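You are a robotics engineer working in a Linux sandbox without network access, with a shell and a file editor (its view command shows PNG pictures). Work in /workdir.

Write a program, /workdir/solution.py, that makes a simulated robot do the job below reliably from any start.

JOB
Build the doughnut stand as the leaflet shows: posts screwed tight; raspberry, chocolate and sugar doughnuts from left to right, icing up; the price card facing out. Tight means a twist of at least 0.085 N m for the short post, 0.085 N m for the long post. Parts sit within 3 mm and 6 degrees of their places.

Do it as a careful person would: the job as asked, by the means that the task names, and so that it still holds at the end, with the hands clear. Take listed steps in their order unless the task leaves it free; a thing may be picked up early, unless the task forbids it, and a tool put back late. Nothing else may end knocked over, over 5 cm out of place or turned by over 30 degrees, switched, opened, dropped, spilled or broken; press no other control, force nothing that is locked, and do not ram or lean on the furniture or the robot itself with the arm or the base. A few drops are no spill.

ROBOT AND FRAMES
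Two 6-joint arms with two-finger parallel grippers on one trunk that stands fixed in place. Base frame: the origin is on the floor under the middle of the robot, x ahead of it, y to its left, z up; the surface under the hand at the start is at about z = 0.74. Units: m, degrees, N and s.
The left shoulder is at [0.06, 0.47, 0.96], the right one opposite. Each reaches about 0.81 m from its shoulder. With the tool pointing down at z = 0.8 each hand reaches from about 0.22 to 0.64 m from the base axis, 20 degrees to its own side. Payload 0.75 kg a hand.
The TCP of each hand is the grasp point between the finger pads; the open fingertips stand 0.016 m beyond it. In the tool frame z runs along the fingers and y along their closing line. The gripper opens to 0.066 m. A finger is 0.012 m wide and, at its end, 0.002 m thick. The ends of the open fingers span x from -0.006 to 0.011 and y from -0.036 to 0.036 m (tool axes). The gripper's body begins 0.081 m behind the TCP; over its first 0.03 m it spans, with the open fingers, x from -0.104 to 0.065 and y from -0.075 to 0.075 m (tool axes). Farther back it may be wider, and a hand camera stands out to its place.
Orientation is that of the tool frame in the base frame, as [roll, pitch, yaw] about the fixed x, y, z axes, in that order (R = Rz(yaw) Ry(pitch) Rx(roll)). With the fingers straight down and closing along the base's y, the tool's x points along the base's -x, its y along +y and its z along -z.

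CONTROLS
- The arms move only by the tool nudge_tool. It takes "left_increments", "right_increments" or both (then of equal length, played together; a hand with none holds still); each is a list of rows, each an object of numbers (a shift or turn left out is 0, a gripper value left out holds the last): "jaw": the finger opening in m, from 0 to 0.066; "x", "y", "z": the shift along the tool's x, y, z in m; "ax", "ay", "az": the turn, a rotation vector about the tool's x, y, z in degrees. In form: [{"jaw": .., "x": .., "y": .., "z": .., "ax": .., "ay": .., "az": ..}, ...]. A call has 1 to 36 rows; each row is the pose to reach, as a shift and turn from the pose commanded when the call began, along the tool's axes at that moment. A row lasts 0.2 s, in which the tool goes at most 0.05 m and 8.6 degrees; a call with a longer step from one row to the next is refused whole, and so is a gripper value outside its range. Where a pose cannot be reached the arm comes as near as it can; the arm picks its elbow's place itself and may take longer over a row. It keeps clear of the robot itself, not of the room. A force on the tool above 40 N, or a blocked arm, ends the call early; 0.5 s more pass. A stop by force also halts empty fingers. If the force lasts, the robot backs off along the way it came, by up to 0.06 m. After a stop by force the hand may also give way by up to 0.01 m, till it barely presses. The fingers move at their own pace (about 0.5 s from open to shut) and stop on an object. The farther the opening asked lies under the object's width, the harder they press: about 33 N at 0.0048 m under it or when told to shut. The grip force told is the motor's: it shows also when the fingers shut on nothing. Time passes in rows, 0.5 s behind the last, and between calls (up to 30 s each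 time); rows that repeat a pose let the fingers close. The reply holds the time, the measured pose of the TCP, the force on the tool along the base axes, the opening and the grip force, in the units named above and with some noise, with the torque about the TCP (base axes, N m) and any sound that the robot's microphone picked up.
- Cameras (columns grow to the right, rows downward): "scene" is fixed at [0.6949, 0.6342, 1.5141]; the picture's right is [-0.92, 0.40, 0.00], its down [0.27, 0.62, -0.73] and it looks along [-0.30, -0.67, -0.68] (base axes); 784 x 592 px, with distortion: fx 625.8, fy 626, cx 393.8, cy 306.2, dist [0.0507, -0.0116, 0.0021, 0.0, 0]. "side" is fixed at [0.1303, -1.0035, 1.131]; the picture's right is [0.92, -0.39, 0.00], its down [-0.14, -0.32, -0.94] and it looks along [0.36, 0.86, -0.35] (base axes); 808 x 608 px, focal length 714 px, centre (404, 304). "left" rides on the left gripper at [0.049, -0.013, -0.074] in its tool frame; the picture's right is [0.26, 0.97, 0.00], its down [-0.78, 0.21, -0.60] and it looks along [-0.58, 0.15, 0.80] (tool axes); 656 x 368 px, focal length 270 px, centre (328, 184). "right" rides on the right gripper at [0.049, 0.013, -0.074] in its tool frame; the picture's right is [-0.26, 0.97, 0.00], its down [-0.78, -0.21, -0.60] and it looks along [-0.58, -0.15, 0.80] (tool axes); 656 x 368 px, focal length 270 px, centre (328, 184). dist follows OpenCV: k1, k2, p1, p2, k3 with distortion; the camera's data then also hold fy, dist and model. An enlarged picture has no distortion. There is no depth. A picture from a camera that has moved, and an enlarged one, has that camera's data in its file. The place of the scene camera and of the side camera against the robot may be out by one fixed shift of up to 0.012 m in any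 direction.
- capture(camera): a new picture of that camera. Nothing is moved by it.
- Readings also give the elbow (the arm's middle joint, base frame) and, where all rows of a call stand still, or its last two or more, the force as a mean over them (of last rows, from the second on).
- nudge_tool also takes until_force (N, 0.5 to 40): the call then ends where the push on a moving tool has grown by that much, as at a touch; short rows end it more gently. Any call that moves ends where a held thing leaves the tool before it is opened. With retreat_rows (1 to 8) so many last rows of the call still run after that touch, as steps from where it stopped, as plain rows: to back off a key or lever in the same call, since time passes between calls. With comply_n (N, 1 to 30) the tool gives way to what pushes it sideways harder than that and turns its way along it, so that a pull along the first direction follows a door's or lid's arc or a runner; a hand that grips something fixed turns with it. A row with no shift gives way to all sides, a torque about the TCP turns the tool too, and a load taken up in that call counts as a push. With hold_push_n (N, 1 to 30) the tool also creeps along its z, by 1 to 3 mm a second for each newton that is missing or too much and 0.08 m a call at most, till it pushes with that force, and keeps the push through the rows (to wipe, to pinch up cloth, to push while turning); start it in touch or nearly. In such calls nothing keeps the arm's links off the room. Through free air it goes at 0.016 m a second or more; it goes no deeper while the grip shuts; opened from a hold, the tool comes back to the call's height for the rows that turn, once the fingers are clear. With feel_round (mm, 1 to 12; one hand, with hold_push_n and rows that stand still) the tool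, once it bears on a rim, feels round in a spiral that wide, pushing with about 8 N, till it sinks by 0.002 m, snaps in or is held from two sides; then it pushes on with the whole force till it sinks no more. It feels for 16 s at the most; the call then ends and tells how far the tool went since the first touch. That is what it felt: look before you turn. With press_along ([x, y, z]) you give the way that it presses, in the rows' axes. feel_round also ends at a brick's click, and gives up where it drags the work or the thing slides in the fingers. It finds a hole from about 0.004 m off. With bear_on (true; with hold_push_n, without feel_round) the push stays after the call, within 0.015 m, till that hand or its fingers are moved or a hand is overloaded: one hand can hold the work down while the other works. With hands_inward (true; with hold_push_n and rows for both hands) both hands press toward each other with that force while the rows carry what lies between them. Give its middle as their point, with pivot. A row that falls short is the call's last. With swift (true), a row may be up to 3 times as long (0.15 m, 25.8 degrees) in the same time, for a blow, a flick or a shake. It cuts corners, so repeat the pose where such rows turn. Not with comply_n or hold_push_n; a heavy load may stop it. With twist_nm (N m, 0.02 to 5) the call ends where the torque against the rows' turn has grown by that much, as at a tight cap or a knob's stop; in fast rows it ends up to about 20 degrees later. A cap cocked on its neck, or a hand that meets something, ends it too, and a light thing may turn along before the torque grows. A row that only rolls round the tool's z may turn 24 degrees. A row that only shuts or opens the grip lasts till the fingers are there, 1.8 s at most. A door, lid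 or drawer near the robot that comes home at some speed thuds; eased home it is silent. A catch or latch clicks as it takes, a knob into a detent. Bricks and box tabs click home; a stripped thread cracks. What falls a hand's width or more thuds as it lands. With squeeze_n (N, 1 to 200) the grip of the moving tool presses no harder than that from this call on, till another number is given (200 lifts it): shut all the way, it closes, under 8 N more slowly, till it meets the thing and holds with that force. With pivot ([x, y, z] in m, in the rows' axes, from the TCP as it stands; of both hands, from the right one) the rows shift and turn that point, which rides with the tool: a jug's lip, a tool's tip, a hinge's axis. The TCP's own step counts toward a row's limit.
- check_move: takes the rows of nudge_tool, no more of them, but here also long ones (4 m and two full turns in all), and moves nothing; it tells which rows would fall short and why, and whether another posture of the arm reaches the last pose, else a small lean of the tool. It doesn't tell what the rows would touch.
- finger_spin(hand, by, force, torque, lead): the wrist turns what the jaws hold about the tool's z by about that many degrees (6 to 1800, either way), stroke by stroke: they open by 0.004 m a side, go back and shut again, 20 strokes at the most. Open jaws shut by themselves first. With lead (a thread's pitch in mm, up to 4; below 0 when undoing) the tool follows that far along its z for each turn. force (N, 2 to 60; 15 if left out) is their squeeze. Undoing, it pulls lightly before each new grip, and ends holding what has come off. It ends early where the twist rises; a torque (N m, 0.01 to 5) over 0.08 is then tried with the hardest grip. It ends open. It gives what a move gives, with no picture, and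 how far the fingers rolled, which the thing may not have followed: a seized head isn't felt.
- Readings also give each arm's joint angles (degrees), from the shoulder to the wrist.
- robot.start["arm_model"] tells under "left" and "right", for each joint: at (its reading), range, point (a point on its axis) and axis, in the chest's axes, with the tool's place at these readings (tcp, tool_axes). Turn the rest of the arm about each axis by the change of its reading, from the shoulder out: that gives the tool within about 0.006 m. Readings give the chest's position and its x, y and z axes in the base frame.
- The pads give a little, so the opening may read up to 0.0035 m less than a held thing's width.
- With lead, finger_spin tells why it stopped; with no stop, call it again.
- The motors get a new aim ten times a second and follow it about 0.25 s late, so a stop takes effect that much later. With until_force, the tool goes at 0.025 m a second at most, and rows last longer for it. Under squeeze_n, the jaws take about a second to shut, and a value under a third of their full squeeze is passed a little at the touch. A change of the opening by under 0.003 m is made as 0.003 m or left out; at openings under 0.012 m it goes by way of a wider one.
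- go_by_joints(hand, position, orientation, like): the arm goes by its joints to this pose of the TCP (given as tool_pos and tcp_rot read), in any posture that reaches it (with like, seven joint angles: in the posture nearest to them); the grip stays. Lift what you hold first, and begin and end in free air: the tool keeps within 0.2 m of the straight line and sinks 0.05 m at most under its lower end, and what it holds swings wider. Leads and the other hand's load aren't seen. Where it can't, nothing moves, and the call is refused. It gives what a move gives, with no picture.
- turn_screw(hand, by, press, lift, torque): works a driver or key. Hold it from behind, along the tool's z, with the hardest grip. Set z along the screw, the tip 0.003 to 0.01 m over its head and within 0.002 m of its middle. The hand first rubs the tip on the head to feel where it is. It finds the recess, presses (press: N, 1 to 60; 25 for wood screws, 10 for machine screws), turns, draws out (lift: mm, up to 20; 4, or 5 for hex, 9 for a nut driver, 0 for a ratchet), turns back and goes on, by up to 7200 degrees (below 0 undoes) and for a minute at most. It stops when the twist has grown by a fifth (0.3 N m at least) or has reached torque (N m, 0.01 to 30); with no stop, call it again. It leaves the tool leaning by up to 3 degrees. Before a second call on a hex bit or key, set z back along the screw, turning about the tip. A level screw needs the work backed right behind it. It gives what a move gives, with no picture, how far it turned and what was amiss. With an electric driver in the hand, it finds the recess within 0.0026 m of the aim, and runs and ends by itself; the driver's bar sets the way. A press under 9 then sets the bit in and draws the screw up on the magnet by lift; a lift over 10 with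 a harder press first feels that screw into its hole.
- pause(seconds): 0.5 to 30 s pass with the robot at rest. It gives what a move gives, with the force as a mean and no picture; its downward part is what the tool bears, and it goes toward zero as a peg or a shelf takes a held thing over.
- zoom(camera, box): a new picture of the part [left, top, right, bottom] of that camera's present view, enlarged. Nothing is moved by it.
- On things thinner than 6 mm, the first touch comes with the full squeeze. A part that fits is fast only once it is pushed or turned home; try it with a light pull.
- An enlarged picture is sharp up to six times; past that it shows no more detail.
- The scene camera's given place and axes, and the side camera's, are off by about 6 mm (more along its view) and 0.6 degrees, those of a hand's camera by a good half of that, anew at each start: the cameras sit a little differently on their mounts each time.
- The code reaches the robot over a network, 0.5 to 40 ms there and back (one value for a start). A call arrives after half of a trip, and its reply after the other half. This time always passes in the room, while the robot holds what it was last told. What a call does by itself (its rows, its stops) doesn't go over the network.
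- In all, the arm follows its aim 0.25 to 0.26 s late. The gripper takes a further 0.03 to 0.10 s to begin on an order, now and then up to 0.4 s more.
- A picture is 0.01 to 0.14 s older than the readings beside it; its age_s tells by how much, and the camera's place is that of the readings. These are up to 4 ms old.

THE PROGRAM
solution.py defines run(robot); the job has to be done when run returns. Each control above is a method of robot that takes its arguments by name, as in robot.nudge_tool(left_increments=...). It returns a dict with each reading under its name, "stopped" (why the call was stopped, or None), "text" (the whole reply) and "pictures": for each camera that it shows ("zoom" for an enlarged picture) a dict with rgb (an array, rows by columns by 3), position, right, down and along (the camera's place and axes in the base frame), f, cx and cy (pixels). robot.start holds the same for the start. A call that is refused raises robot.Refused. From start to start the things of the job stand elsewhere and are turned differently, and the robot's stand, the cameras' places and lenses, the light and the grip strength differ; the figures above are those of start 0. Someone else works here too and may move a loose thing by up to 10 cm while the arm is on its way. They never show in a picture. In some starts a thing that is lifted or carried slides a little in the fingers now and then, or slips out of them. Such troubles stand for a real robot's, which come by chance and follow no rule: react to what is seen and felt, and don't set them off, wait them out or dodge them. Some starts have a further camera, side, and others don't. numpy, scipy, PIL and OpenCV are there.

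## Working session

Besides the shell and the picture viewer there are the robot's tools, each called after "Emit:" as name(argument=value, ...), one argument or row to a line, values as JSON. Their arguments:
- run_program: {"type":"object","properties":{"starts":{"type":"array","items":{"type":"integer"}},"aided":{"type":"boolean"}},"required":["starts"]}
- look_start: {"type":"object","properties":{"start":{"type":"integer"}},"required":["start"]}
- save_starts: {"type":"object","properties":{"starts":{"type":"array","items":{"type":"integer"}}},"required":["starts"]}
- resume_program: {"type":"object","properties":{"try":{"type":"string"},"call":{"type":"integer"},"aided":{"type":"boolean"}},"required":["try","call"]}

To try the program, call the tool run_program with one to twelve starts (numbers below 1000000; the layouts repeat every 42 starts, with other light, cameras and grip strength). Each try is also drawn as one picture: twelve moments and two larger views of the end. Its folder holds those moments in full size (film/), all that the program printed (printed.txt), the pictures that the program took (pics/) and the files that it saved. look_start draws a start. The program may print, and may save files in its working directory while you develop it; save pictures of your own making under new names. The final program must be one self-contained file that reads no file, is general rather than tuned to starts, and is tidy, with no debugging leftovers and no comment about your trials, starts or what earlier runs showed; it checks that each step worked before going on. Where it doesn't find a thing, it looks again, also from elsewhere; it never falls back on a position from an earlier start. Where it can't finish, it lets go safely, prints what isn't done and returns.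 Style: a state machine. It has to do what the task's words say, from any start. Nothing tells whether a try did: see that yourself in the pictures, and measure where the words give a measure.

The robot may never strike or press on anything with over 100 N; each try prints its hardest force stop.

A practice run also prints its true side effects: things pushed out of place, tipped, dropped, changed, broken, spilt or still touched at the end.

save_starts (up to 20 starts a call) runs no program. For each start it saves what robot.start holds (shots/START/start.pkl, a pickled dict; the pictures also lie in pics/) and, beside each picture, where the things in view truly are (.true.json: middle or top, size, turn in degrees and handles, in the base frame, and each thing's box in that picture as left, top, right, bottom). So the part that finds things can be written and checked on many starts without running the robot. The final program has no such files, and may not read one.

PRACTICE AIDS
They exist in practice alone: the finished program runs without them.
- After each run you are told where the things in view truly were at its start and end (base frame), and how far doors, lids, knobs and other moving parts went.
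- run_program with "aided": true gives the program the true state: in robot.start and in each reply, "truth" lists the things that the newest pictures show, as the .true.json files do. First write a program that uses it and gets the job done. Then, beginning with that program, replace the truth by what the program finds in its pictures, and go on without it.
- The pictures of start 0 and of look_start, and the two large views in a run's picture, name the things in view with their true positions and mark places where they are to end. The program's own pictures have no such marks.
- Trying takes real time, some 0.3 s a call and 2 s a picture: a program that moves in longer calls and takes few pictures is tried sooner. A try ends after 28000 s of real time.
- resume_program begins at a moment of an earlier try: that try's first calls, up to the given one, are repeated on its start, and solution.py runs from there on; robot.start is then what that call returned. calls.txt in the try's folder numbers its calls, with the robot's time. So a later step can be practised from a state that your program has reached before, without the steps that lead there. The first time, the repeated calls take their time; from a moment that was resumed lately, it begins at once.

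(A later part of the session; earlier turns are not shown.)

```bash
cd /workdir && cat src/50_stand.py src/55_calib.py src/58_things.py src/60_bench.py
```

```text
# ---------------------------------------------------------------- the marble base, and calibration on it
EDGE_ROUNDING = 0.0006
SLAB_SHAPE = block(np.r_[-SLAB[:2] / 2, -SLAB[2]] + EDGE_ROUNDING, np.r_[SLAB[:2] / 2, 0.0] - EDGE_ROUNDING)
VEIN_CELL = 0.0005
VEIN_GRID = np.stack(np.meshgrid(np.arange(-0.145, 0.145, VEIN_CELL), np.arange(-0.075, 0.075, VEIN_CELL), [0.0],
                                 indexing="ij"), -1)[:, :, 0]


def rate_slab(view):
    return view.white, view.ground


def vein_image(view, camera):
    """The marble's top as seen from above: its veins, and where it is in plain sight."""
    pixels = view.project(VEIN_GRID, camera)
    grey = np.log(view.sample(view.rgb.mean(2, dtype=np.float32), pixels) + 20.0)
    clear = (view.sample(view.white * view.open, pixels) > 0.5).astype(np.uint8)
    clear = cv2.morphologyEx(clear, cv2.MORPH_CLOSE, np.ones((5, 5), np.uint8)) > 0
    clear &= np.all(np.abs(VEIN_GRID[..., :2]) < SLAB[:2] / 2 - 0.003, axis=-1)
    for stud in STUDS:
        slant = (stud - camera[:3, 3])[:2] * STUD_HEIGHT / max(camera[2, 3] - STUD_HEIGHT, 0.02)
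        clear &= flat_distance(VEIN_GRID, stud[:2] + slant / 2) > np.linalg.norm(slant) / 2 + 0.005
    weight = clear.astype(np.float32)
    level = cv2.GaussianBlur(grey * weight, (0, 0), 8) / (cv2.GaussianBlur(weight, (0, 0), 8) + 1e-4)
    return (cv2.GaussianBlur(grey, (0, 0), 1) - level) * weight, weight


def match_veins(view, camera, veins, reach):
    """Points of the marble and their pixels, by matching patches of its veins."""
    image, weight = (np.pad(layer, reach) for layer in vein_image(view, camera))
    half, points, seen = 16, [], []
    for i in range(half + 20, veins.shape[0] - half - 20, half):
        for j in range(half + 20, veins.shape[1] - half - 20, half):
            patch = veins[i - half:i + half + 1, j - half:j + half + 1]
            window = np.s_[i - half:i + half + 1 + 2 * reach, j - half:j + half + 1 + 2 * reach]
            if np.isnan(patch).any() or patch.std() < 0.02 or weight[window].sum() < 0.95 * patch.size:
                continue
            match = cv2.matchTemplate(image[window], patch, cv2.TM_CCOEFF_NORMED)
            a, b = np.unravel_index(match.argmax(), match.shape)
            if match[a, b] < 0.75 or not (0 < a < 2 * reach and 0 < b < 2 * reach):
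                continue
            near = match[a - 1:a + 2, b - 1:b + 2]
            mixed = (near[2, 2] + near[0, 0] - near[0, 2] - near[2, 0]) / 4
            curve = [[near[0, 1] - 2 * near[1, 1] + near[2, 1], mixed], [mixed, near[1, 0] - 2 * near[1, 1] + near[1, 2]]]
            if np.linalg.eigvalsh(curve)[1] > -0.004:
                continue
            fine = np.linalg.solve(curve, [(near[0, 1] - near[2, 1]) / 2, (near[1, 0] - near[1, 2]) / 2])
            points.append(VEIN_GRID[i, j])
            seen.append(VEIN_GRID[i, j] + np.r_[np.array([a, b]) - reach + np.clip(fine, -1, 1), 0.0] * VEIN_CELL)
    return np.array(points), view.project(np.reshape(seen, (-1, 3)), camera)


def fit_veins(view, guess, veins, spread, reaches=(16, 4)):
    """The slab's pose that makes its veins fit the view, and the number of patches that agree."""
    spread, state, camera, agreeing = np.asarray(spread, float), np.zeros(6), view.pose, 0
    for reach in reaches:
        points, pixels = match_veins(view, inverse(guess @ from_twist(state * spread)) @ camera, veins, reach)
        if len(points) < 6:
            return guess, 0

        def residuals(x, noise):
            placed = apply(guess @ from_twist(x * spread), points)
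            scaled = (view.project(placed, camera) - pixels).ravel() / noise
            return np.r_[np.sign(scaled) * np.sqrt(np.log1p(scaled ** 2)), x]

        fine = 0.3 * view.focal / 270
        for noise in (0.5 * reach * fine, fine):
            fit = least_squares(residuals, state, args=(noise,), method="lm", max_nfev=150)
            state = fit.x
        agreeing = int(np.sum(np.abs(fit.fun[:-6]).reshape(-1, 2).max(1) < 1.5))
    return guess @ from_twist(state * spread), agreeing


def fingertip_edges(views):
    """Points along the two fingertips, and the pixels and normals of their edges in the views."""
    sample = views[0]
    brightest = np.max([view.smooth.mean(2) for view in views], axis=0)
    mount = sample.arm.mount()
    points, hits, normals = [], [], []
    for side in (-1, 1):
        tips = np.array([[x, side * WIDE_OPEN / 2, FINGERTIP[2]] for x in np.linspace(-0.001, 0.004, 5)])
        pixels = sample.project(tips, mount)
        along = (pixels[-1] - pixels[0]) / np.linalg.norm(pixels[-1] - pixels[0])
        normal = np.array([along[1], -along[0]]) * side
        steps = np.arange(-30, 30.1, 0.5)
        profile = sample.sample(brightest, pixels[:, None] + steps[None, :, None] * normal).mean(0)
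        rise = np.gradient(profile)
        top = int(np.clip(rise.argmax(), 3, len(steps) - 4))
        edge = np.average(steps[top - 3:top + 4], weights=np.maximum(rise[top - 3:top + 4], 1e-6))
        points.append(tips[2])
        hits.append(pixels[2] + edge * normal)
        normals.append(normal)
    return np.array(points), np.array(hits), np.array(normals)


ERROR_SPREAD = np.array([1.0, 1.0, 1.0, 3.0, 3.0, 3.0, 0.1, 0.15, 0.3, 0.004, 0.004, 0.006, 0.4, 0.4, 0.4])
SIGHTING_NOISE = np.array([0.00025, 0.00025, 0.0005, 0.12, 0.12, 0.06])


def calibrate(arms, sightings, stands, tips):
    """Fits the arms' errors and the slab's poses to the sightings (view, camera on the slab, pose number)."""
    def unpack(x):
        errors = {arm: x[15 * k:15 * k + 15] * ERROR_SPREAD for k, arm in enumerate(arms)}
        moves = x[15 * len(arms):].reshape(-1, 3) * (0.05, 0.05, 10.0)
        return errors, [stand @ pose((dx, dy, 0.0), rot_z(turn)) for stand, (dx, dy, turn) in zip(stands, moves)]

    def residuals(x):
        errors, slabs = unpack(x)
        parts = [x]
        for view, camera, number in sightings:
            miss = to_twist(inverse(slabs[number]) @ view.pose_with(errors[view.arm]) @ inverse(camera))
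            scaled = miss / SIGHTING_NOISE
            parts.append(scaled / (1 + scaled @ scaled / 40) ** 0.25)
        for view, (points, hits, normals) in tips:
            placed = view.project(points, view.arm.mount(errors[view.arm]))
            parts.append(np.sum((placed - hits) * normals, axis=1) / 0.7)
        return np.concatenate(parts)

    start = np.r_[np.concatenate([arm.errors / ERROR_SPREAD for arm in arms]), np.zeros(3 * len(stands))]
    fit = least_squares(residuals, start, method="lm", max_nfev=40 * len(start))
    errors, slabs = unpack(fit.x)
    for arm in arms:
        arm.errors = errors[arm]
    return slabs, np.sqrt(np.mean(fit.fun[len(start):] ** 2))


def calibration_poses(arm, stand, obstacles, count):
    """Views of the slab that tell most about the arm's errors, in a short order."""
    random, points, choices = np.random.default_rng(0), hand_points(WIDE_OPEN), []
    bearing, corners = heading(stand[:3, 3] - arm.shoulder), apply(stand, SLAB_SHAPE)
    for _ in range(6000):
        rotation = (tool_rotation(bearing + random.uniform(-70, 70), random.uniform(-15, 50))
                    @ rot_z(random.uniform(-160, 160)))
        tool = tool_seeing(arm, stand[:3, 3], random.uniform(0.21, 0.36), rotation, random.uniform(70, 130))
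        camera = tool @ arm.mount()
        q = arm.joints_for(tool)
        if q is None or q[4] < 20 or q[2] < 30:
            continue
        sight = camera[:3, 3] - stand[:3, 3]
        local = apply(inverse(camera), corners)
        if (lean(sight / np.linalg.norm(sight)) < 50 and np.min(local[:, 1] / local[:, 2]) > -0.80
                and clearance(apply(tool, points), obstacles) > 0.03):
            choices.append(q)
        if len(choices) == 200:
            break
    slopes = []
    for q in choices:
        back = inverse(arm.tool_at(q) @ arm.mount()) @ stand
        moves = [inverse(stand) @ arm.tool_at(q, errors) @ arm.mount(errors) @ back
                 for errors in arm.errors + 0.1 * np.diag(ERROR_SPREAD)]
        own = np.array([to_twist(move) for move in moves]).T / 0.1
        slopes.append(np.hstack([own, np.diag((0.01, 0.01, 0, 0, 0, 2.0))[:, [0, 1, 5]]]) / SIGHTING_NOISE[:, None])
    known, chosen = np.eye(18), []
    while len(chosen) < min(count, len(choices)):
        gains = [np.linalg.slogdet(known + slope.T @ slope)[1] * (k not in chosen) for k, slope in enumerate(slopes)]
        chosen.append(int(np.argmax(gains)))
        known += slopes[chosen[-1]].T @ slopes[chosen[-1]]
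    left, order = [choices[k] for k in chosen], [arm.q]
    while left:
        order.append(left.pop(int(np.argmin([np.abs(q - order[-1]).max() for q in left]))))
    return order[1:]


class Stand:
    """The marble base: where it is, what its veins look like, and the sightings that calibrate the arms."""

    def __init__(self, arms):
        self.arms, self.poses, self.veins = arms, [], None
        self.sightings, self.tips, self.pose = [], {}, None

    def place(self, local):
        return apply(self.pose, local)

    def locate(self, view, guess):
        """The slab's pose as this view alone shows it, or None."""
        for attempt in range(2):
            start = spot_slab(Atlas([view]))[0] if attempt else guess
            if start is None:
                return None
            found, support = fit_shape([view], SLAB_SHAPE, start, (0.03, 0.03, 0.02, 5, 5, 8), rate_slab,
                                       (0.035, 0.015, 0.006, 0.003, 0.002), count=200)
            if self.veins is None and support > 0.75 and abs(wrap(heading(found[:, 0]) - heading(guess[:, 0]))) < 30:
                return found
            if self.veins is not None and support > 0.4:
                found, agreeing = fit_veins(view, found, self.veins, (0.01, 0.01, 0.01, 3, 3, 3), (8, 3))
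                if agreeing >= 25:
                    return found
        return None

    def track(self, view):
        """The slab's pose as it shows from here, which takes out what is left of the arm's errors."""
        found, agreeing = fit_veins(view, self.pose, self.veins, (0.004, 0.004, 0.001, 0.01, 0.01, 0.4))
        if agreeing < 8:
            raise Setback("the base is not where it was")
        return found

    def learn_veins(self, views, cameras):
        """Merges the views into one picture of the veins; returns the cameras, now placed by it."""
        for _ in range(2):
            images = [vein_image(view, camera) for view, camera in zip(views, cameras)]
            weight = sum(weight for _, weight in images)
            veins = sum(image for image, _ in images) / np.maximum(weight, 1)
            self.veins = np.where(weight > 0, veins, np.nan).astype(np.float32)
            cameras = [inverse(fit_veins(view, view.pose @ inverse(camera), self.veins, (0.01, 0.01, 0.01, 3, 3, 3),
                                         (5,))[0]) @ view.pose for view, camera in zip(views, cameras)]
        return cameras

    def calibrate_on(self, views, guess, moved=True):
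        """Adds views of the slab where it now lies, and fits the arms and its pose anew."""
        seen = [(view, self.locate(view, guess)) for view in views]
        cameras = [inverse(found) @ view.pose for view, found in seen if found is not None]
        views = [view for view, found in seen if found is not None]
        if len(views) < 0.6 * len(seen):
            raise Setback("the base does not show where it was expected")
        if self.veins is None:
            cameras = self.learn_veins(views, cameras)
        arm = views[0].arm
        if arm not in self.tips:
            self.tips[arm] = (views[0], fingertip_edges(views))
        poses = self.poses + [guess] * moved
        sightings = self.sightings + [(view, camera, len(poses) - 1) for view, camera in zip(views, cameras)]
        poses, misfit = calibrate(list(self.tips), sightings, poses, self.tips.values())
        self.sightings, self.poses, self.pose = sightings, poses, poses[-1]
        return misfit


# ---------------------------------------------------------------- the loose parts
def post_shape(length):
    """The wooden part of a post, above its brass ferrule."""
    dome = [(POST_RADIUS * np.cos(a), length + POST_RADIUS * (np.sin(a) - 1)) for a in np.radians([0, 20, 40, 60, 80])]
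    return lathe([(POST_RADIUS, FERRULE)] + dome, 32)


def rate_disc(view):
    return 1 - np.maximum(view.ground, ramp(view.light, 0.8, 1.1)), 1 - view.dark


def rate_ring(view):
    backdrop = np.maximum(view.ground, view.white)
    return 1 - view.ground, np.maximum(backdrop, view.dark)


def rate_post(view):
    return view.warm * (1 - view.brass) * ramp(view.light, 0.25, 0.4), np.ones_like(view.warm)


def rate_card(view):
    body = ramp(view.light, 0.95, 0.75) * (1 - view.ground) * ramp(view.red - view.blue, 0.25, 0.15)
    width = int(view.focal / 40) | 1
    return cv2.morphologyEx(body, cv2.MORPH_CLOSE, np.ones((width, width), np.uint8)), 1 - body


def rate_rack(view):
    return view.warm, view.ground


# A disc's wall mirrors the ground, so that only its top face has an outline to go by.
DISC_SHAPE = lathe([(DISC_RADIUS, DISC_HEIGHT - 0.0008), (DISC_RADIUS - 0.0008, DISC_HEIGHT)])
RING_SHAPE = lathe([(RING_RADIUS + 0.0095 * (np.cos(a) - 1), RING_HEIGHT / 2 * (1 + np.sin(a)))
                    for a in np.radians(np.arange(-90, 91, 15))])
CARD_SHAPE = block(np.r_[-CARD[:2] / 2, 0.0], np.r_[CARD[:2] / 2, CARD[2]])
RACK_SHAPE = block(np.r_[-RACK[:2] / 2, 0.002], np.r_[RACK[:2] / 2, RACK[2]])
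# For each kind of part: its shape, its rating, its radius and height, its width in the grip, the squeeze it takes.
KINDS = {"disc": (DISC_SHAPE, rate_disc, DISC_RADIUS, DISC_HEIGHT, (0.053, 0.061), 200),
         "card": (CARD_SHAPE, rate_card, CARD[1] / 2, CARD[2], (0.001, 0.005), 200)}
KINDS.update({name: (RING_SHAPE, rate_ring, RING_RADIUS, RING_HEIGHT, (0.044, 0.060), 3.5) for name in FLAVOURS})
KINDS.update({name: (post_shape(length), rate_post, POST_RADIUS, length, (0.011, 0.016), 200)
              for name, length in POST_LENGTHS.items()})


class Thing:
    """A part, with its origin in the middle of its foot."""

    def __init__(self, kind, frame):
        self.kind, self.pose, self.moves = kind, frame, 0
        self.shape, self.rate, self.radius, self.height, self.grip_range, self.squeeze = KINDS[kind]

    @property
    def place(self):
        return self.pose[:3, 3]

    @property
    def is_round(self):
        return self.kind == "disc" or self.kind in FLAVOURS

    @property
    def open_jaw(self):
        return WIDE_OPEN if self.is_round else 0.036

    @property
    def release_jaw(self):
        return WIDE_OPEN if self.is_round else 2 * self.radius + 0.012

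    def obstacle(self):
        half = (CARD[0] / 2 if self.kind == "card" else 0.0, 0.0)
        height = POST_LENGTHS["long post"] if self.kind in POSTS else self.height
        return prism(self.place, self.place[2] + height, half, self.radius, heading(self.pose[:3, 0]))

    def grip_pose(self, rotation):
        """The tool pose with this rotation at which the pads lie on the part."""
        if self.is_round:
            depth, gap = (0.004, 0.002) if self.kind == "disc" else (0.007, 0.003)
            tilt = np.radians(lean(rotation[:, 2]))
            pad, height = FINGERTIP - depth * UP, gap + depth * np.cos(tilt) + 0.0055 * np.sin(tilt)
        else:
            pad, height = 0.008 * UP, self.height - (0.008 if self.kind == "card" else 0.012)
        return pose(apply(self.pose, height * UP) - rotation @ pad, rotation)

    def hull_points(self):
        """A few points all over the part, in its own frame."""
        if self.kind == "card":
            return block(CARD_SHAPE.min(0), CARD_SHAPE.max(0), 0.02)
        return lathe([(self.radius, z) for z in np.linspace(0, self.height, int(self.height / 0.02) + 2)], 10)

    def fit(self, views, guess, spread, reaches, **options):
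        return fit_shape(views, self.shape, guess, spread, self.rate, reaches, **options)


# ---------------------------------------------------------------- what is known of the table
SURVEY_SPOTS = ((0.33, 0.55), (0.50, 0.58), (0.66, 0.52), (0.68, 0.28), (0.50, 0.32), (0.33, 0.28),
                (0.33, 0.02), (0.50, 0.04), (0.66, 0.02))
BLANKET = prism((0.5, 0.0), 0.875, (2.0, 2.0))              # covers all that stands on the table, but the leaflet
FAR_SIDE = prism((1.11, 0.0), 1.05, (0.5, 1.0), slope=0.3)  # covers the leaflet, wherever it stands


def box_on_table(frame, size):
    return prism(frame[:3, 3], TABLE + size[2], size[:2] / 2, yaw=heading(frame[:3, 0]))


def footprint_gap(places, obstacle):
    """The level distance from places to an obstacle's foot."""
    points = np.concatenate([places[..., :2], np.full(places.shape[:-1] + (1,), TABLE - 1.0)], -1)
    return clearance(points[..., None, :], [np.r_[obstacle[:8], 0.0]])


class Bench:
    """The table with all that is on it, and how far the stand is built."""

    def __init__(self, arms):
        self.stand, self.things = Stand(arms), []
        self.rack = self.holder = self.leaflet = self.tray = self.margins = None
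        self.racked = None                          # the kind of post in each of the rack's holes
        self.card_in_holder = True
        self.built = [[], [], []]                   # the kinds of the parts on each stud, from the bottom up
        self.tight = [False, False, False]
        self.card_in_slot = False

    def stack_top(self, stud):
        """The height at which the next doughnut comes to lie on this stud."""
        return MARBLE + DISC_HEIGHT + RING_HEIGHT * sum(kind in FLAVOURS for kind in self.built[stud])

    def fixtures(self):
        behind = apply(self.leaflet, (0.1, 0.0, 0.0))
        leaflet = prism(behind, TABLE + LEAFLET[1], (0.1, LEAFLET[0] / 2), yaw=heading(self.leaflet[:3, 0]),
                        slope=LEAFLET_LEAN)
        return [leaflet, box_on_table(self.rack, RACK), box_on_table(self.holder, HOLDER + 0.008 * UP), self.tray]

    def stand_obstacles(self):
        yaw = heading(self.stand.pose[:3, 0])
        parts = [prism(self.stand.pose[:3, 3], MARBLE, SLAB[:2] / 2, yaw=yaw),
                 prism(self.stand.place(SLOT), MARBLE + (SLOT_FLOOR + CARD[2] if self.card_in_slot else BRASS[2]),
                       BRASS[:2] / 2, yaw=yaw)]
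        for stud, kinds in enumerate(self.built):
            place = self.stand.place(STUDS[stud])
            height = DISC_HEIGHT + POST_LENGTHS[POSTS[stud]] + 0.002 if len(kinds) > 1 else STUD_HEIGHT
            parts.append(prism(place, MARBLE + height, radius=POST_RADIUS if len(kinds) > 1 else 0.003))
            if kinds:
                parts.append(prism(place, self.stack_top(stud), radius=RING_RADIUS))
        return parts

    def obstacles(self, but=None, under=None):
        """All that stands on the table, but one thing and what lies under the given place."""
        if self.holder is None:
            return [BLANKET, FAR_SIDE]
        parts = self.fixtures() + self.stand_obstacles() + [thing.obstacle() for thing in self.things if thing is not but]
        return [part for part in parts if under is None or part[2] > under[2] + 0.002 or footprint_gap(under, part) > -0.002]

    def floor_at(self, place):
        """The height of what a round part rests on here; half way at the tray's edge."""
        if footprint_gap(np.asarray(place), self.stand_obstacles()[0]) < 0:
            return MARBLE
        return TABLE + (TRAY - TABLE) * ramp(footprint_gap(np.asarray(place), self.tray), 0.024, -0.004)

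    def loose(self, kind):
        return [thing for thing in self.things if thing.kind == kind]

    def rings_wanted(self, stud):
        return RING_COUNTS[stud] - self.built[stud].count(FLAVOURS[stud])

    def take(self, thing):
        """Notes that a part has left its place."""
        self.things.remove(thing)
        if thing.kind == "card":
            self.card_in_holder = False
        elif thing.kind in POSTS:
            self.racked[int(np.argmin([flat_distance(apply(self.rack, (x, 0.0, 0.0)), thing.place) for x in RACK_HOLES]))] = None

    def read(self, atlas):
        """Finds the fixtures and the loose parts anew."""
        if self.tray is None:
            self.leaflet, self.margins = spot_leaflet(atlas), table_margins(atlas)
        self.tray = spot_tray(atlas)
        slab = self.stand_obstacles()[0]
        allowed = (self.margins > 0) & (footprint_gap(MAP, slab) > 0.01) & (apply(inverse(self.leaflet), np.dstack(
            [MAP, np.zeros(MAP.shape[:2])]))[..., 0] < 0.2)
        self.read_rack(atlas, allowed)
        allowed &= footprint_gap(MAP, box_on_table(self.rack, RACK)) > 0.012
        sightings = spot_round_things(atlas, allowed)
        self.read_holder(atlas, allowed, [place for _, place, score in sightings if score > 0.8])
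        holder = box_on_table(self.holder, HOLDER)
        self.things = [Thing(kind, pose(np.r_[place, self.floor_at(place)])) for kind, place, _ in sightings
                       if footprint_gap(place, holder) > 0.012]
        self.things += [Thing(kind, self.rack @ pose((x, 0.0, RACK_FLOOR)))
                        for kind, x in zip(self.racked, RACK_HOLES) if kind]
        if self.card_in_holder:
            self.things.append(Thing("card", self.holder @ pose((0.0, 0.0, HOLDER_FLOOR))))

    def read_rack(self, atlas, allowed):
        guess, score = spot_block(atlas, RACK, atlas.layer("warm", TABLE + RACK[2]), allowed)
        if score < 0.55:
            raise Setback("the rack of posts is not in sight")
        if self.rack is not None and guess[:3, 0] @ self.rack[:3, 0] < 0:
            guess = guess @ pose(rotation=rot_z(180))
        self.rack = fit_shape(atlas.nearest(guess[:3, 3], 6), RACK_SHAPE, guess, (0.01, 0.01, 0.0002, 0.01, 0.01, 4),
                              rate_rack, (0.012, 0.005, 0.003))[0]
        if self.racked is None:
            above = RACK_FLOOR + np.mean(list(POST_LENGTHS.values()))
            tallest = np.argmin([atlas.seen_through(apply(self.rack, (x, 0.0, above))) for x in RACK_HOLES])
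            self.racked = ["long post" if hole == tallest else "short post" for hole in range(3)]

    def read_holder(self, atlas, allowed, taken):
        for place in taken:
            allowed = allowed & (flat_distance(MAP, place) > 0.045)
        height = TABLE + HOLDER[2]
        wood = np.maximum(atlas.layer("warm", height), 0.8 * (1 - atlas.layer("ground", height)))
        self.holder, score = spot_block(atlas, HOLDER, wood, allowed)
        if score < 0.55:
            raise Setback("the card's holder is not in sight")
```

```bash
cd /workdir && cat src/65_plan.py dev/hook.py dev/build.py dev/common.py dev/show.py dev/ed.py
```

```text
# ---------------------------------------------------------------- planning: how to take a part and how to put it
APPROACH, UPRIGHT_REACH = 0.065, 0.567
TILTS = (0, 10, 20, 30, 38, 45, 50)
SLAB_SPOTS = block((-0.12, -0.03, 0.0), (0.12, 0.05, 0.0), 0.03)


def awkwardness(arm, tools, opening, obstacles):
    """What it costs to pass through these tool poses; infinite if it cannot be done."""
    joints = [arm.joints_for(tool) for tool in tools]
    if any(q is None for q in joints):
        return np.inf
    spare = np.minimum(joints - JOINT_LOW - (0, 0, 6, 0, 0, 0), JOINT_HIGH - joints).min()
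    if spare < 1.5:
        return np.inf
    points = hand_points(opening)
    room = clearance(np.array([apply(tool, points) for tool in tools]), obstacles).min()
    if room < 0.003:
        return np.inf
    return (4 * ramp(room, 0.016, 0.003) ** 2 + 2 * ramp(spare, 16.0, 2.0)
            + abs(joints[0][3]) / 60 + abs(joints[0][5]) / 150)


def cheapest(options):
    """Of (cost, choice) pairs the one that costs least; (inf, None) if none can be done."""
    return min((option for option in options if option[0] < np.inf), key=lambda option: option[0],
               default=(np.inf, None))


def plan_pick(arm, bench, thing, tilt, azimuths=range(0, 360, 10)):
    """The cost and the tool rotation of the best grip on a part with this tilt."""
    obstacles = bench.obstacles(but=thing, under=thing.place)

    def option(azimuth):
        grip = thing.grip_pose(tool_rotation(azimuth, tilt))
        tools = [grip @ pose((0.0, 0.0, -back)) for back in (0.0, 0.02, APPROACH)] + [shifted(grip, 0.04 * UP)]
        return awkwardness(arm, tools, thing.open_jaw, obstacles), grip[:3, :3]

    return cheapest(map(option, azimuths))


def unseen_marble(arm, tool, stand):
    """The share of the marble that the hand's camera misses from this tool pose."""
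    local = apply(inverse(tool @ arm.mount()), stand.place(SLAB_SPOTS))
    return np.mean(np.any(np.abs(local[:, :2]) * HAND_FOCAL > local[:, 2:] * HAND_PICTURE / 2, axis=1))


def plan_put(arm, bench, thing, held, target, hover, on_stand=True):
    """The cost and the tool pose of the best way to lower a held part on to the target from hover above it.

    A doughnut may be let go a little above its place, where the hand would meet the post's top.
    """
    obstacles = bench.obstacles(but=thing, under=target[:3, 3])

    def option(spin):
        tool = target @ pose(rotation=rot_z(spin)) @ inverse(held)
        above = shifted(tool, hover * UP)
        unseen = unseen_marble(arm, above, bench.stand) if on_stand else 0.0
        for drop in (0.0, 0.006, 0.012, 0.018) if on_stand and thing.kind in FLAVOURS else (0.0,):
            low = shifted(tool, drop * UP)
            tools = [low, shifted(low, 0.02 * UP), shifted(low, 0.05 * UP), above, low @ pose((0.0, 0.0, -0.04))]
            cost = awkwardness(arm, tools, thing.release_jaw, obstacles)
            yield cost + drop / 0.006 + 3 * unseen, low
            if cost < 2.0:
                return

    spins = (0,) if thing.kind == "card" else range(0, 360, 10)
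    return cheapest(choice for spin in spins for choice in option(spin))


def plan_fitting(arm, bench, thing, target, hover):
    """The cost and the tool rotation of a grip with which a part can go straight to its place on the stand."""
    def option(tilt, **azimuths):
        cost, rotation = plan_pick(arm, bench, thing, tilt, **azimuths)
        if rotation is not None:
            held = inverse(thing.grip_pose(rotation)) @ thing.pose
            cost += abs(tilt) / 12 + plan_put(arm, bench, thing, held, target, hover)[0]
        return cost, rotation

    if thing.kind == "card":
        yaw = heading(thing.pose[:3, 0])
        return cheapest(option(tilt, azimuths=[yaw + turn]) for tilt in (0, -12, 12, 24) for turn in (0, 180))
    limit = 10 if thing.kind == "disc" else 30 if thing.is_round else 45
    return cheapest(option(tilt) for tilt in TILTS if tilt <= limit)


def best_fitting(arm, bench, thing, target, hover):
    """What fitting a round part would cost if it lay handy for this arm."""
    return min(tilt / 12 + plan_put(arm, bench, thing, inverse(thing.grip_pose(tool_rotation(0, tilt))) @ thing.pose,
                                    target, hover)[0] for tilt in TILTS[:3])


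def plan_ferry(arms, bench, thing, receiver, keep_off=()):
    """How to move a disc or a doughnut to a free spot that suits the receiving arm: arm, tool rotation and spot."""
    others = [part for part in bench.obstacles(but=thing) if part is not bench.tray] + list(keep_off)
    gap = np.min([footprint_gap(MAP, part) for part in others], axis=0)
    reach = flat_distance(MAP, receiver.shoulder)
    free = (gap > 0.042) & (bench.margins > 0.05) & (np.abs(footprint_gap(MAP, bench.tray)) > 0.04)
    if not keep_off:
        free &= reach < max(flat_distance(thing.place, receiver.shoulder) - 0.04, 0.55)
    free &= flat_distance(MAP, thing.place) > 0.03
    strain = 25 * np.maximum(reach - 0.56, 0.0) + 4 * ramp(gap, 0.09, 0.042) ** 2 + 2 * flat_distance(MAP, thing.place)

    def option(arm, tilt):
        cost, rotation = plan_pick(arm, bench, thing, tilt)
        strains = np.where(free & (flat_distance(MAP, arm.shoulder) < 0.575 + 0.2 * np.sin(np.radians(tilt))), strain, np.inf)
        for _ in range(4):
            place, least = peak_of(-strains)
            if rotation is None or least == -np.inf:
                break
            spot, held = pose(np.r_[place, bench.floor_at(place)]), inverse(thing.grip_pose(rotation)) @ thing.pose
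            put = plan_put(arm, bench, thing, held, spot, 0.04, on_stand=False)[0]
            if put < np.inf:
                return cost + put - least + tilt / 20, (arm, rotation, spot)
            strains[flat_distance(MAP, place) < 0.03] = np.inf
        return np.inf, None

    return cheapest(option(arm, tilt) for arm in arms for tilt in TILTS)


# ---------------------------------------------------------------- planning: how to drag the base into reach
# Places on the table and the slab's turn are complex numbers here.
DRAG_STEP, DRAG_RADIUS = 0.01, 0.11     # the radius sets how readily the slab turns when it is pulled
DRAG_GRIPS = [(turn, tilt) for tilt in (0, 20, 35) for turn in (90, -90, 60, -60, 120, -120)]
SLAB_RIM = np.array([x + 1j * y for x, y, _ in block(-SLAB / 2, SLAB / 2, 0.03)
                     if np.isclose(abs(x), SLAB[0] / 2) or np.isclose(abs(y), SLAB[1] / 2)])
SLAB_RIM = np.unique(SLAB_RIM)


def planar(points):
    return np.asarray(points)[..., 0] + 1j * np.asarray(points)[..., 1]


def out_of_reach(centre, turn, leaflet):
    """By how much the slab lies too far off, or too near the leaflet, to be worked on.

    One of the hands has to stand upright over each stud, and the left one has to bring the posts and the card.
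    """
    places = centre[..., None] + turn[..., None] * planar(np.vstack([STUDS, SLOT]))
    left, right = (np.abs(places - planar(SHOULDERS[hand])) for hand in ("left", "right"))
    ahead = ((planar(leaflet[:3, 3]) - places) / planar(leaflet[:3, 0])).real
    return np.max([np.minimum(left, right) - UPRIGHT_REACH, left - (0.65, 0.65, 0.65, 0.575), 0.08 - ahead], axis=(0, -1))


def dragged(centre, turn, stud, way, steps=20):
    """The slab's centres and turns, a step apart, while a stud is pulled the given way."""
    centres, turns = [], []
    for _ in range(steps):
        lever = turn * stud
        turn = turn * np.exp(1j * (np.conj(lever) * way).imag * DRAG_STEP / (DRAG_RADIUS ** 2 + np.abs(lever) ** 2))
        centre = centre + lever + way * DRAG_STEP - turn * stud
        centres.append(centre)
        turns.append(turn)
    return np.stack(centres, -1), np.stack(turns, -1)


def drag_grip(arms, bench, stud, shift):
    """The arm and the tool pose with which a stud is best pulled; it closes along the way, or nearly so."""
    obstacles = bench.obstacles(under=bench.stand.place(STUDS[stud] + STUD_HEIGHT * UP))

    def option(arm, turn, tilt):
        rotation = tool_rotation(heading(shift) + turn, tilt)
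        tips = bench.stand.place(STUDS[stud]) + (0.003 + 0.0055 * np.sin(np.radians(tilt))) * UP
        grip = pose(tips + 0.005 * UP - rotation @ (FINGERTIP - 0.005 * UP), rotation)
        tools = [shifted(grip, part * shift + rise * UP) for part in (0.0, 0.5, 1.0) for rise in (0.0, 0.05)]
        return awkwardness(arm, tools, 0.03, obstacles) + tilt / 15 + abs(abs(turn) - 90) / 20, (arm, grip)

    return cheapest(option(arm, *grip) for arm in arms for grip in DRAG_GRIPS)[1]


class DragSearch:
    """Seeks up to four drags that bring the base into reach, keeping a margin to all that has to stay put."""

    def __init__(self, arms, bench, margin, overhang):
        self.arms, self.bench, self.margin = arms, bench, margin
        self.start = planar(bench.stand.pose[:3, 3]), planar(bench.stand.pose[:3, 0])
        self.gaps = np.min([footprint_gap(MAP, part) for part in bench.fixtures()] + [bench.margins + margin + overhang], axis=0)
        self.things = [thing for thing in bench.things if thing.is_round]
        self.places = planar(np.reshape([thing.place for thing in self.things], (-1, 3)))
        self.studs, self.ways = np.broadcast_arrays(planar(STUDS)[:, None], np.exp(1j * np.radians(np.arange(0, 360, 15))))
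        x, y, yaw = np.mgrid[-35:36, -35:36, -36:37]
        centres, turns = self.start[0] + 0.01 * (x + 1j * y), self.start[1] * np.exp(1j * np.radians(5 * yaw))
        self.to_go = 0.01 * ndimage.distance_transform_edt(~(self.arrived(centres, turns) & (self.room(centres, turns) >= margin)))

    def arrived(self, centres, turns):
        return out_of_reach(centres, turns, self.bench.leaflet) < -0.008

    def room(self, centres, turns):
        rim = centres[..., None] + turns[..., None] * SLAB_RIM
        return at_place(self.gaps, np.stack([rim.real, rim.imag], -1)).min(-1)

    def nearness(self, centres, turns):
        local = (self.places - centres[..., None]) / turns[..., None]
        return np.hypot(np.maximum(np.abs(local.real) - SLAB[0] / 2, 0), np.maximum(np.abs(local.imag) - SLAB[1] / 2, 0))

    def cell(self, centre, turn):
        shift = (centre - self.start[0]) / 0.01
        return tuple(np.clip(np.rint([shift.real + 35, shift.imag + 35, np.angle(turn / self.start[1], deg=True) / 5 + 36]),
                             0, np.array(self.to_go.shape) - 1).astype(int))

    def grippable(self, starts, ends):
        """Whether one arm with one grip reaches both ends of a pull."""
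        can = np.zeros(ends.shape, bool)
        for arm in self.arms:
            for turn, tilt in DRAG_GRIPS:
                wrist = planar(arm.shoulder) + HAND_LENGTH * np.sin(np.radians(tilt)) * self.ways * np.exp(1j * np.radians(turn))
                can |= (np.abs(starts - wrist) < 0.575)[..., None] & (np.abs(ends - wrist[..., None]) < 0.575)
        return can

    def expand(self, cost, centre, turn, swept, route):
        """All that one more drag leads to, each with whether it is in reach."""
        centres, turns = dragged(centre, turn, self.studs, self.ways)
        here = np.array([centre]), np.array([turn])
        free = self.room(centres, turns) >= min(self.margin, self.room(*here)[0] - 0.001)
        free = np.logical_and.accumulate(free, axis=-1) & self.grippable(centre + turn * self.studs, centres + turns * self.studs[..., None])
        free[..., 0] = False
        met = self.nearness(centres, turns) < np.minimum(RING_RADIUS + 0.014, self.nearness(*here)[0] - 0.002)
        met = np.logical_or.accumulate(met, axis=-2)
        costs = cost + 1 + 8 * DRAG_STEP * np.arange(centres.shape[-1]) + 1.2 * (met & ~swept).sum(-1)
        arrived = self.arrived(centres, turns)
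        for index in map(tuple, np.argwhere(free)):
            run = np.s_[index[0], index[1], :index[2] + 1]
            leg = (index[0], self.ways[index[:2]], centres[run], turns[run], met[index])
            yield arrived[index], (costs[index], centres[index], turns[index], swept | met[index], route + [leg])

    def routes(self):
        """Routes into reach, the cheapest first. A leg is a stud, a way, the slab's poses and the parts it meets."""
        frontier, plans, visited = [(0.0, *self.start, np.zeros(len(self.things), bool), [])], [], set()
        for _ in range(4):
            reached = [entry for node in frontier for entry in self.expand(*node)]
            plans += [node for arrived, node in reached if arrived]
            bound, frontier = min((node[0] for node in plans), default=np.inf), []
            underway = [(self.cell(*node[1:3]), node) for arrived, node in reached if not arrived and node[0] + 1 < bound]
            for cell, node in sorted(underway, key=lambda entry: entry[1][0] + 45 * self.to_go[entry[0]]):
                if len(frontier) < 60 and tuple(np.array(cell) // 2) not in visited:
                    visited.add(tuple(np.array(cell) // 2))
                    frontier.append(node)
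        return [node[-1] for node in sorted(plans, key=lambda node: node[0])]


def plan_drag(arms, bench):
    """The next drag: the arm, its grip, the shift, the loose parts in its way, and the lane of the whole route."""
    for margin, overhang in ((0.016, -0.008), (0.008, 0.01), (0.003, 0.04)):
        search = DragSearch(arms, bench, margin, overhang)
        for route in search.routes()[:200]:
            stud, way, centres, _, met = route[0]
            shift = DRAG_STEP * len(centres) / np.ceil(len(centres) / 10) * np.array([way.real, way.imag, 0.0])
            grip = drag_grip(arms, bench, stud, shift)
            if grip is not None:
                lane = [prism((centre.real, centre.imag), MARBLE, SLAB[:2] / 2, yaw=np.angle(turn, deg=True))
                        for leg in route for centre, turn in zip(leg[2][::-2], leg[3][::-2])]
                return *grip, shift, [search.things[k] for k in np.flatnonzero(met)], lane
    raise Setback("there is no way to drag the base into reach")




# ================= dev hook
import pickle, time, traceback, sys
np.set_printoptions(precision=1, suppress=True, linewidth=250)
LOG, TAG, TRACE, NOW = [], [""], [], dict(t=0.0, n=0, truth=None)


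class Logged:
    def __init__(self, robot):
        self._r, self.start, self.Refused = robot, robot.start, robot.Refused

    def __getattr__(self, name):
        def call(**kw):
            reply = getattr(self._r, name)(**kw)
            NOW["n"] += 1
            NOW["t"] = reply.get("t", NOW["t"])
            slim = {k: v for k, v in reply.items() if k not in ("pictures", "truth", "text")}
            if reply.get("truth"): NOW["truth"] = reply["truth"]
            if reply.get("sound"): say("SOUND", reply["sound"])
            if reply.get("stopped") and "torque grew" not in reply["stopped"]: say("STOP", reply["stopped"][:110])
            LOG.append(dict(kind="call", n=NOW["n"], name=name, kw=kw, reply=slim, truth=reply.get("truth")))
            return reply
        return call


def nviews(): return sum(e["kind"] == "view" for e in LOG)
def say(*a): TRACE.append(f"{NOW['t']:.0f}s c{NOW['n']} v{nviews() - 1} " + " ".join(str(x) for x in a))
def mm(T): return to_twist(T) * [1e3, 1e3, 1e3, 1, 1, 1]
def note(**kw): LOG.append(dict(kind="note", view=nviews() - 1, **kw))
_view_init = View.__init__


def _logged_view(self, picture, arm=None):
    tint = arm.table_tint if arm else None
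    _view_init(self, picture, arm)
    self.index = nviews()
    LOG.append(dict(kind="view", index=self.index, meta={k: v for k, v in picture.items() if k != "rgb"}, tag=TAG[0], tint=tint,
                    png=cv2.imencode(".png", self.rgb[..., ::-1])[1].tobytes(),
                    hand=arm and arm.hand, q=arm and arm.q.copy(), opening=arm and arm.opening, errors=arm and arm.errors.copy()))


View.__init__ = _logged_view


def wrap_call(owner, name, before=None, after=None, tag=False):
    if owner is not None and not hasattr(owner, name): return
    f = globals()[name] if owner is None else getattr(owner, name)
    def g(*a, **k):
        old = TAG[0]
        if tag: TAG[0] = name
        try:
            if before: before(*a, **k)
            r = f(*a, **k)
            if after: after(r, *a, **k)
            return r
        finally: TAG[0] = old
    if owner is None: globals()[name] = g
    else: setattr(owner, name, g)


def _fit(r, t, views, guess, spread, reaches, **k):
    say("   fit", t.kind, "held" if k.get("frame") else "", mm(inverse(guess) @ r[0]), "s%.2f" % r[1])
    note(what="fit", thing=t.kind, views=[v.index for v in views], guess=guess, found=r[0], support=r[1], held=bool(k.get("frame")), tag=TAG[0], spread=spread, reaches=reaches)
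def _veins(r, view, guess, *a, **k):
    if TAG[0] != "calibrate": say("   veins", r[1], mm(inverse(guess) @ r[0])[[0, 1, 2, 5]]); note(what="veins", guess=guess, found=r[0], n=r[1])
def _bench(r, b, atlas):
    say("bench", {k: len(b.loose(k)) for k in KINDS}, b.racked, "base", b.stand.pose[:2, 3] * 1e3, round(heading(b.stand.pose[:3, 0])))
    note(what="bench", views=[v.index for v in atlas.views], **state_of(b))
def state_of(b):
    d = {k: v for k, v in vars(b).items() if k not in ("stand", "things")}
    return pickle.loads(pickle.dumps(dict(d, pose=b.stand.pose, veins=b.stand.veins, things=[(t.kind, t.pose) for t in b.things])))
wrap_call(Thing, "fit", after=_fit)
wrap_call(None, "fit_veins", after=_veins)
wrap_call(Bench, "read", after=_bench)
wrap_call(Stand, "calibrate_on", after=lambda r, s, *a, **k: say("calibrated %.2f" % r, len(s.sightings)))
wrap_call(Fitter, "pick", tag=True, before=lambda f, a, t, r: say("pick", a.hand, t.kind, t.place * 1e3, "tilt %.0f az %.0f" % (lean(r[:, 2]), heading(-r[:, 0]))),
          after=lambda r, f, a, t, rot: say("   picked", r, a.opening, a.reply[a.hand + "_grip_force"]))
wrap_call(Fitter, "press", after=lambda r, f, e, s, d, p, st: say("   press %.1f of %.1f" % (r * 1e3, d * 1e3), (apply(f.arm.tool, p) - apply(e, p))[:2] * 1e3))
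wrap_call(Fitter, "play", after=lambda r, *a: say("   play %.1f" % (r * 1e3)))
wrap_call(Arm, "roll", after=lambda r, a, d, pace=20, **k: d > 0 and say("   roll %.0f" % d, r, "q5 %.0f" % a.q[5], a.tool[:3, 3] * 1e3, a.reply[a.hand + "_grip_force"], a.reply[a.hand + "_torque"][2]))
wrap_call(Fitter, "drag", tag=True, before=lambda f, a, g, s: say("drag", a.hand, s * 1e3, "tilt %.0f" % lean(g[:3, 2])), after=lambda r, f, *a: say("   base", f.stand.pose[:2, 3] * 1e3, round(heading(f.stand.pose[:3, 0]))))
wrap_call(Fitter, "set_down", tag=True, before=lambda f, s: say("set_down", s[:3, 3] * 1e3))
for _n in ("fit_disc", "stand_post", "tighten", "thread_ring", "insert_card", "survey", "calibrate", "find_base", "ferry", "right_post", "turn_over", "inspect"):
    wrap_call(Fitter, _n, tag=True, before=lambda f, *a, _n=_n, **k: say(_n, *[x for x in a if isinstance(x, int)]))
wrap_call(Job, "inspect", tag=True)
_print = print
def print(*a):
    _print(f"{NOW['t']:.0f}s", *a); say("PRINT", *a)
    if sys.exc_info()[2]: say("   at", " < ".join(f.name for f in traceback.extract_tb(sys.exc_info()[2])[::-1] if f.name not in ("g", "call")))


def dev_main(body):
    def run(robot):
        try:
            body(Logged(robot))
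        except Exception:
            print(traceback.format_exc(limit=-3))
        _print("calls", NOW["n"], "t", NOW["t"], "views", nviews(), "cpu", round(time.process_time()))
        pickle.dump(LOG, open("log.pkl", "wb")); open("trace.txt", "w").write("\n".join(TRACE) + "\n")
    return run


def full(robot):
    job = Job(robot)
    try: job.work()
    finally: note(what="end", **state_of(job.bench))


run = dev_main(full)
import sys;sys.path.insert(0,'/workdir/dev')
from common import source
s=source()
if len(sys.argv)>1:
    s+=open('/workdir/dev/hook.py').read()+''.join(open(f'/workdir/dev/{a}.py').read() for a in sys.argv[1:])
else: s=s.rstrip()+'\n'
compile(s,'solution.py','exec');open('/workdir/solution.py','w').write(s);print(len(s.splitlines()),'lines')
import glob,pickle,sys,json,os
import numpy as np
np.set_printoptions(precision=2,suppress=True,linewidth=200)
def source(parts=None):
    return ''.join(open(f).read() for f in sorted(glob.glob('/workdir/src/*.py')) if parts is None or int(os.path.basename(f)[:2])<=parts)
def lib(g,parts=None):
    src=source(parts);open('/tmp/sol_lib.py','w').write(src);exec(compile(src,'/tmp/sol_lib.py','exec'),g)
class Stub:
    class Refused(Exception):pass
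    def __init__(s,n):s.start=pickle.load(open(f'/workdir/shots/{n}/start.pkl','rb'))
TRUTH=pickle.load(open('/workdir/dev/truth.pkl','rb'))

import cv2
class Run:
    """A logged try: views rebuilt offline."""
    def __init__(s,path,g,own_errors=True):
        s.path=path if '/' in path else sorted(glob.glob(f'/workdir/runs/{path}*'))[-1]
        s.log=pickle.load(open(s.path+'/log.pkl','rb'));s.n=int(s.path.split('start')[-1]);s.g=g
        s.robot=Stub(s.n%42 if s.n%42<32 else 0)
        s.entries=[e for e in s.log if e['kind']=='view'];s.notes=[e for e in s.log if e['kind']=='note'];s.calls=[e for e in s.log if e['kind']=='call']
        s.arms={h:g['Arm'](s.robot,h) for h in('left','right')}
        for h,a in s.arms.items():
            es=[e for e in s.entries if e['hand']==h]
            if es:a.errors=es[-1]['errors'].copy()
    def rgb(s,i):return cv2.imdecode(np.frombuffer(s.entries[i]['png'],np.uint8),1)[...,::-1].copy()
    def view(s,i,then=False):
        e=s.entries[i];a=s.arms[e['hand']] if e['hand'] else None
        if a:
            a.q=e['q'];a.opening=e['opening'];a.table_tint=e['tint']
            if then:a.errors=e['errors'].copy()
        v=s.g['View'](dict(e['meta'],rgb=s.rgb(i)),a);v.index=i;return v
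    def tagged(s,tag):return [e['index'] for e in s.entries if e['tag']==tag]
def sheet(ims,out,cols=3,w=520,labels=None):
    res=[]
    for k,im in enumerate(ims):
        im=np.asarray(im)
        if im.ndim==2:im=np.dstack([np.clip(im*255 if im.dtype!=np.uint8 else im,0,255).astype(np.uint8)]*3)
        im=cv2.resize(im[...,::-1].copy(),(w,int(im.shape[0]*w/im.shape[1])),interpolation=cv2.INTER_AREA if im.shape[1]>w else cv2.INTER_CUBIC)
        cv2.putText(im,str(labels[k] if labels else k),(4,14),0,0.5,(0,255,255),1);res.append(im)
    rows=[]
    for i in range(0,len(res),cols):
        r=res[i:i+cols];h=max(x.shape[0] for x in r)
        rows.append(np.hstack([np.pad(x,((0,h-x.shape[0]),(0,0),(0,0))) for x in r]+[np.zeros((h,w,3),np.uint8)]*(cols-len(r))))
    cv2.imwrite('/workdir/out/'+out,np.vstack(rows))
# show.py run cols width idx|a-b|tag ...
from common import *
lib(globals())
r=Run(sys.argv[1],globals());idx=[]
for a in sys.argv[4:]:
    if a[0].isdigit():
        p=a.split('-');idx+=list(range(int(p[0]),int(p[-1])+1))
    else:idx+=r.tagged(a)
idx=[i for i in idx if i<len(r.entries)]
sheet([r.rgb(i) for i in idx],'a.png',int(sys.argv[2]),int(sys.argv[3]),[f"{i} {r.entries[i]['tag']}" for i in idx])
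def sub(f,a,b):
    f='/workdir/src/'+[x for x in __import__('os').listdir('/workdir/src') if x.startswith(str(f))][0]
    s=open(f).read(); assert s.count(a)==1,(f,a[:60],s.count(a)); open(f,'w').write(s.replace(a,b))
```

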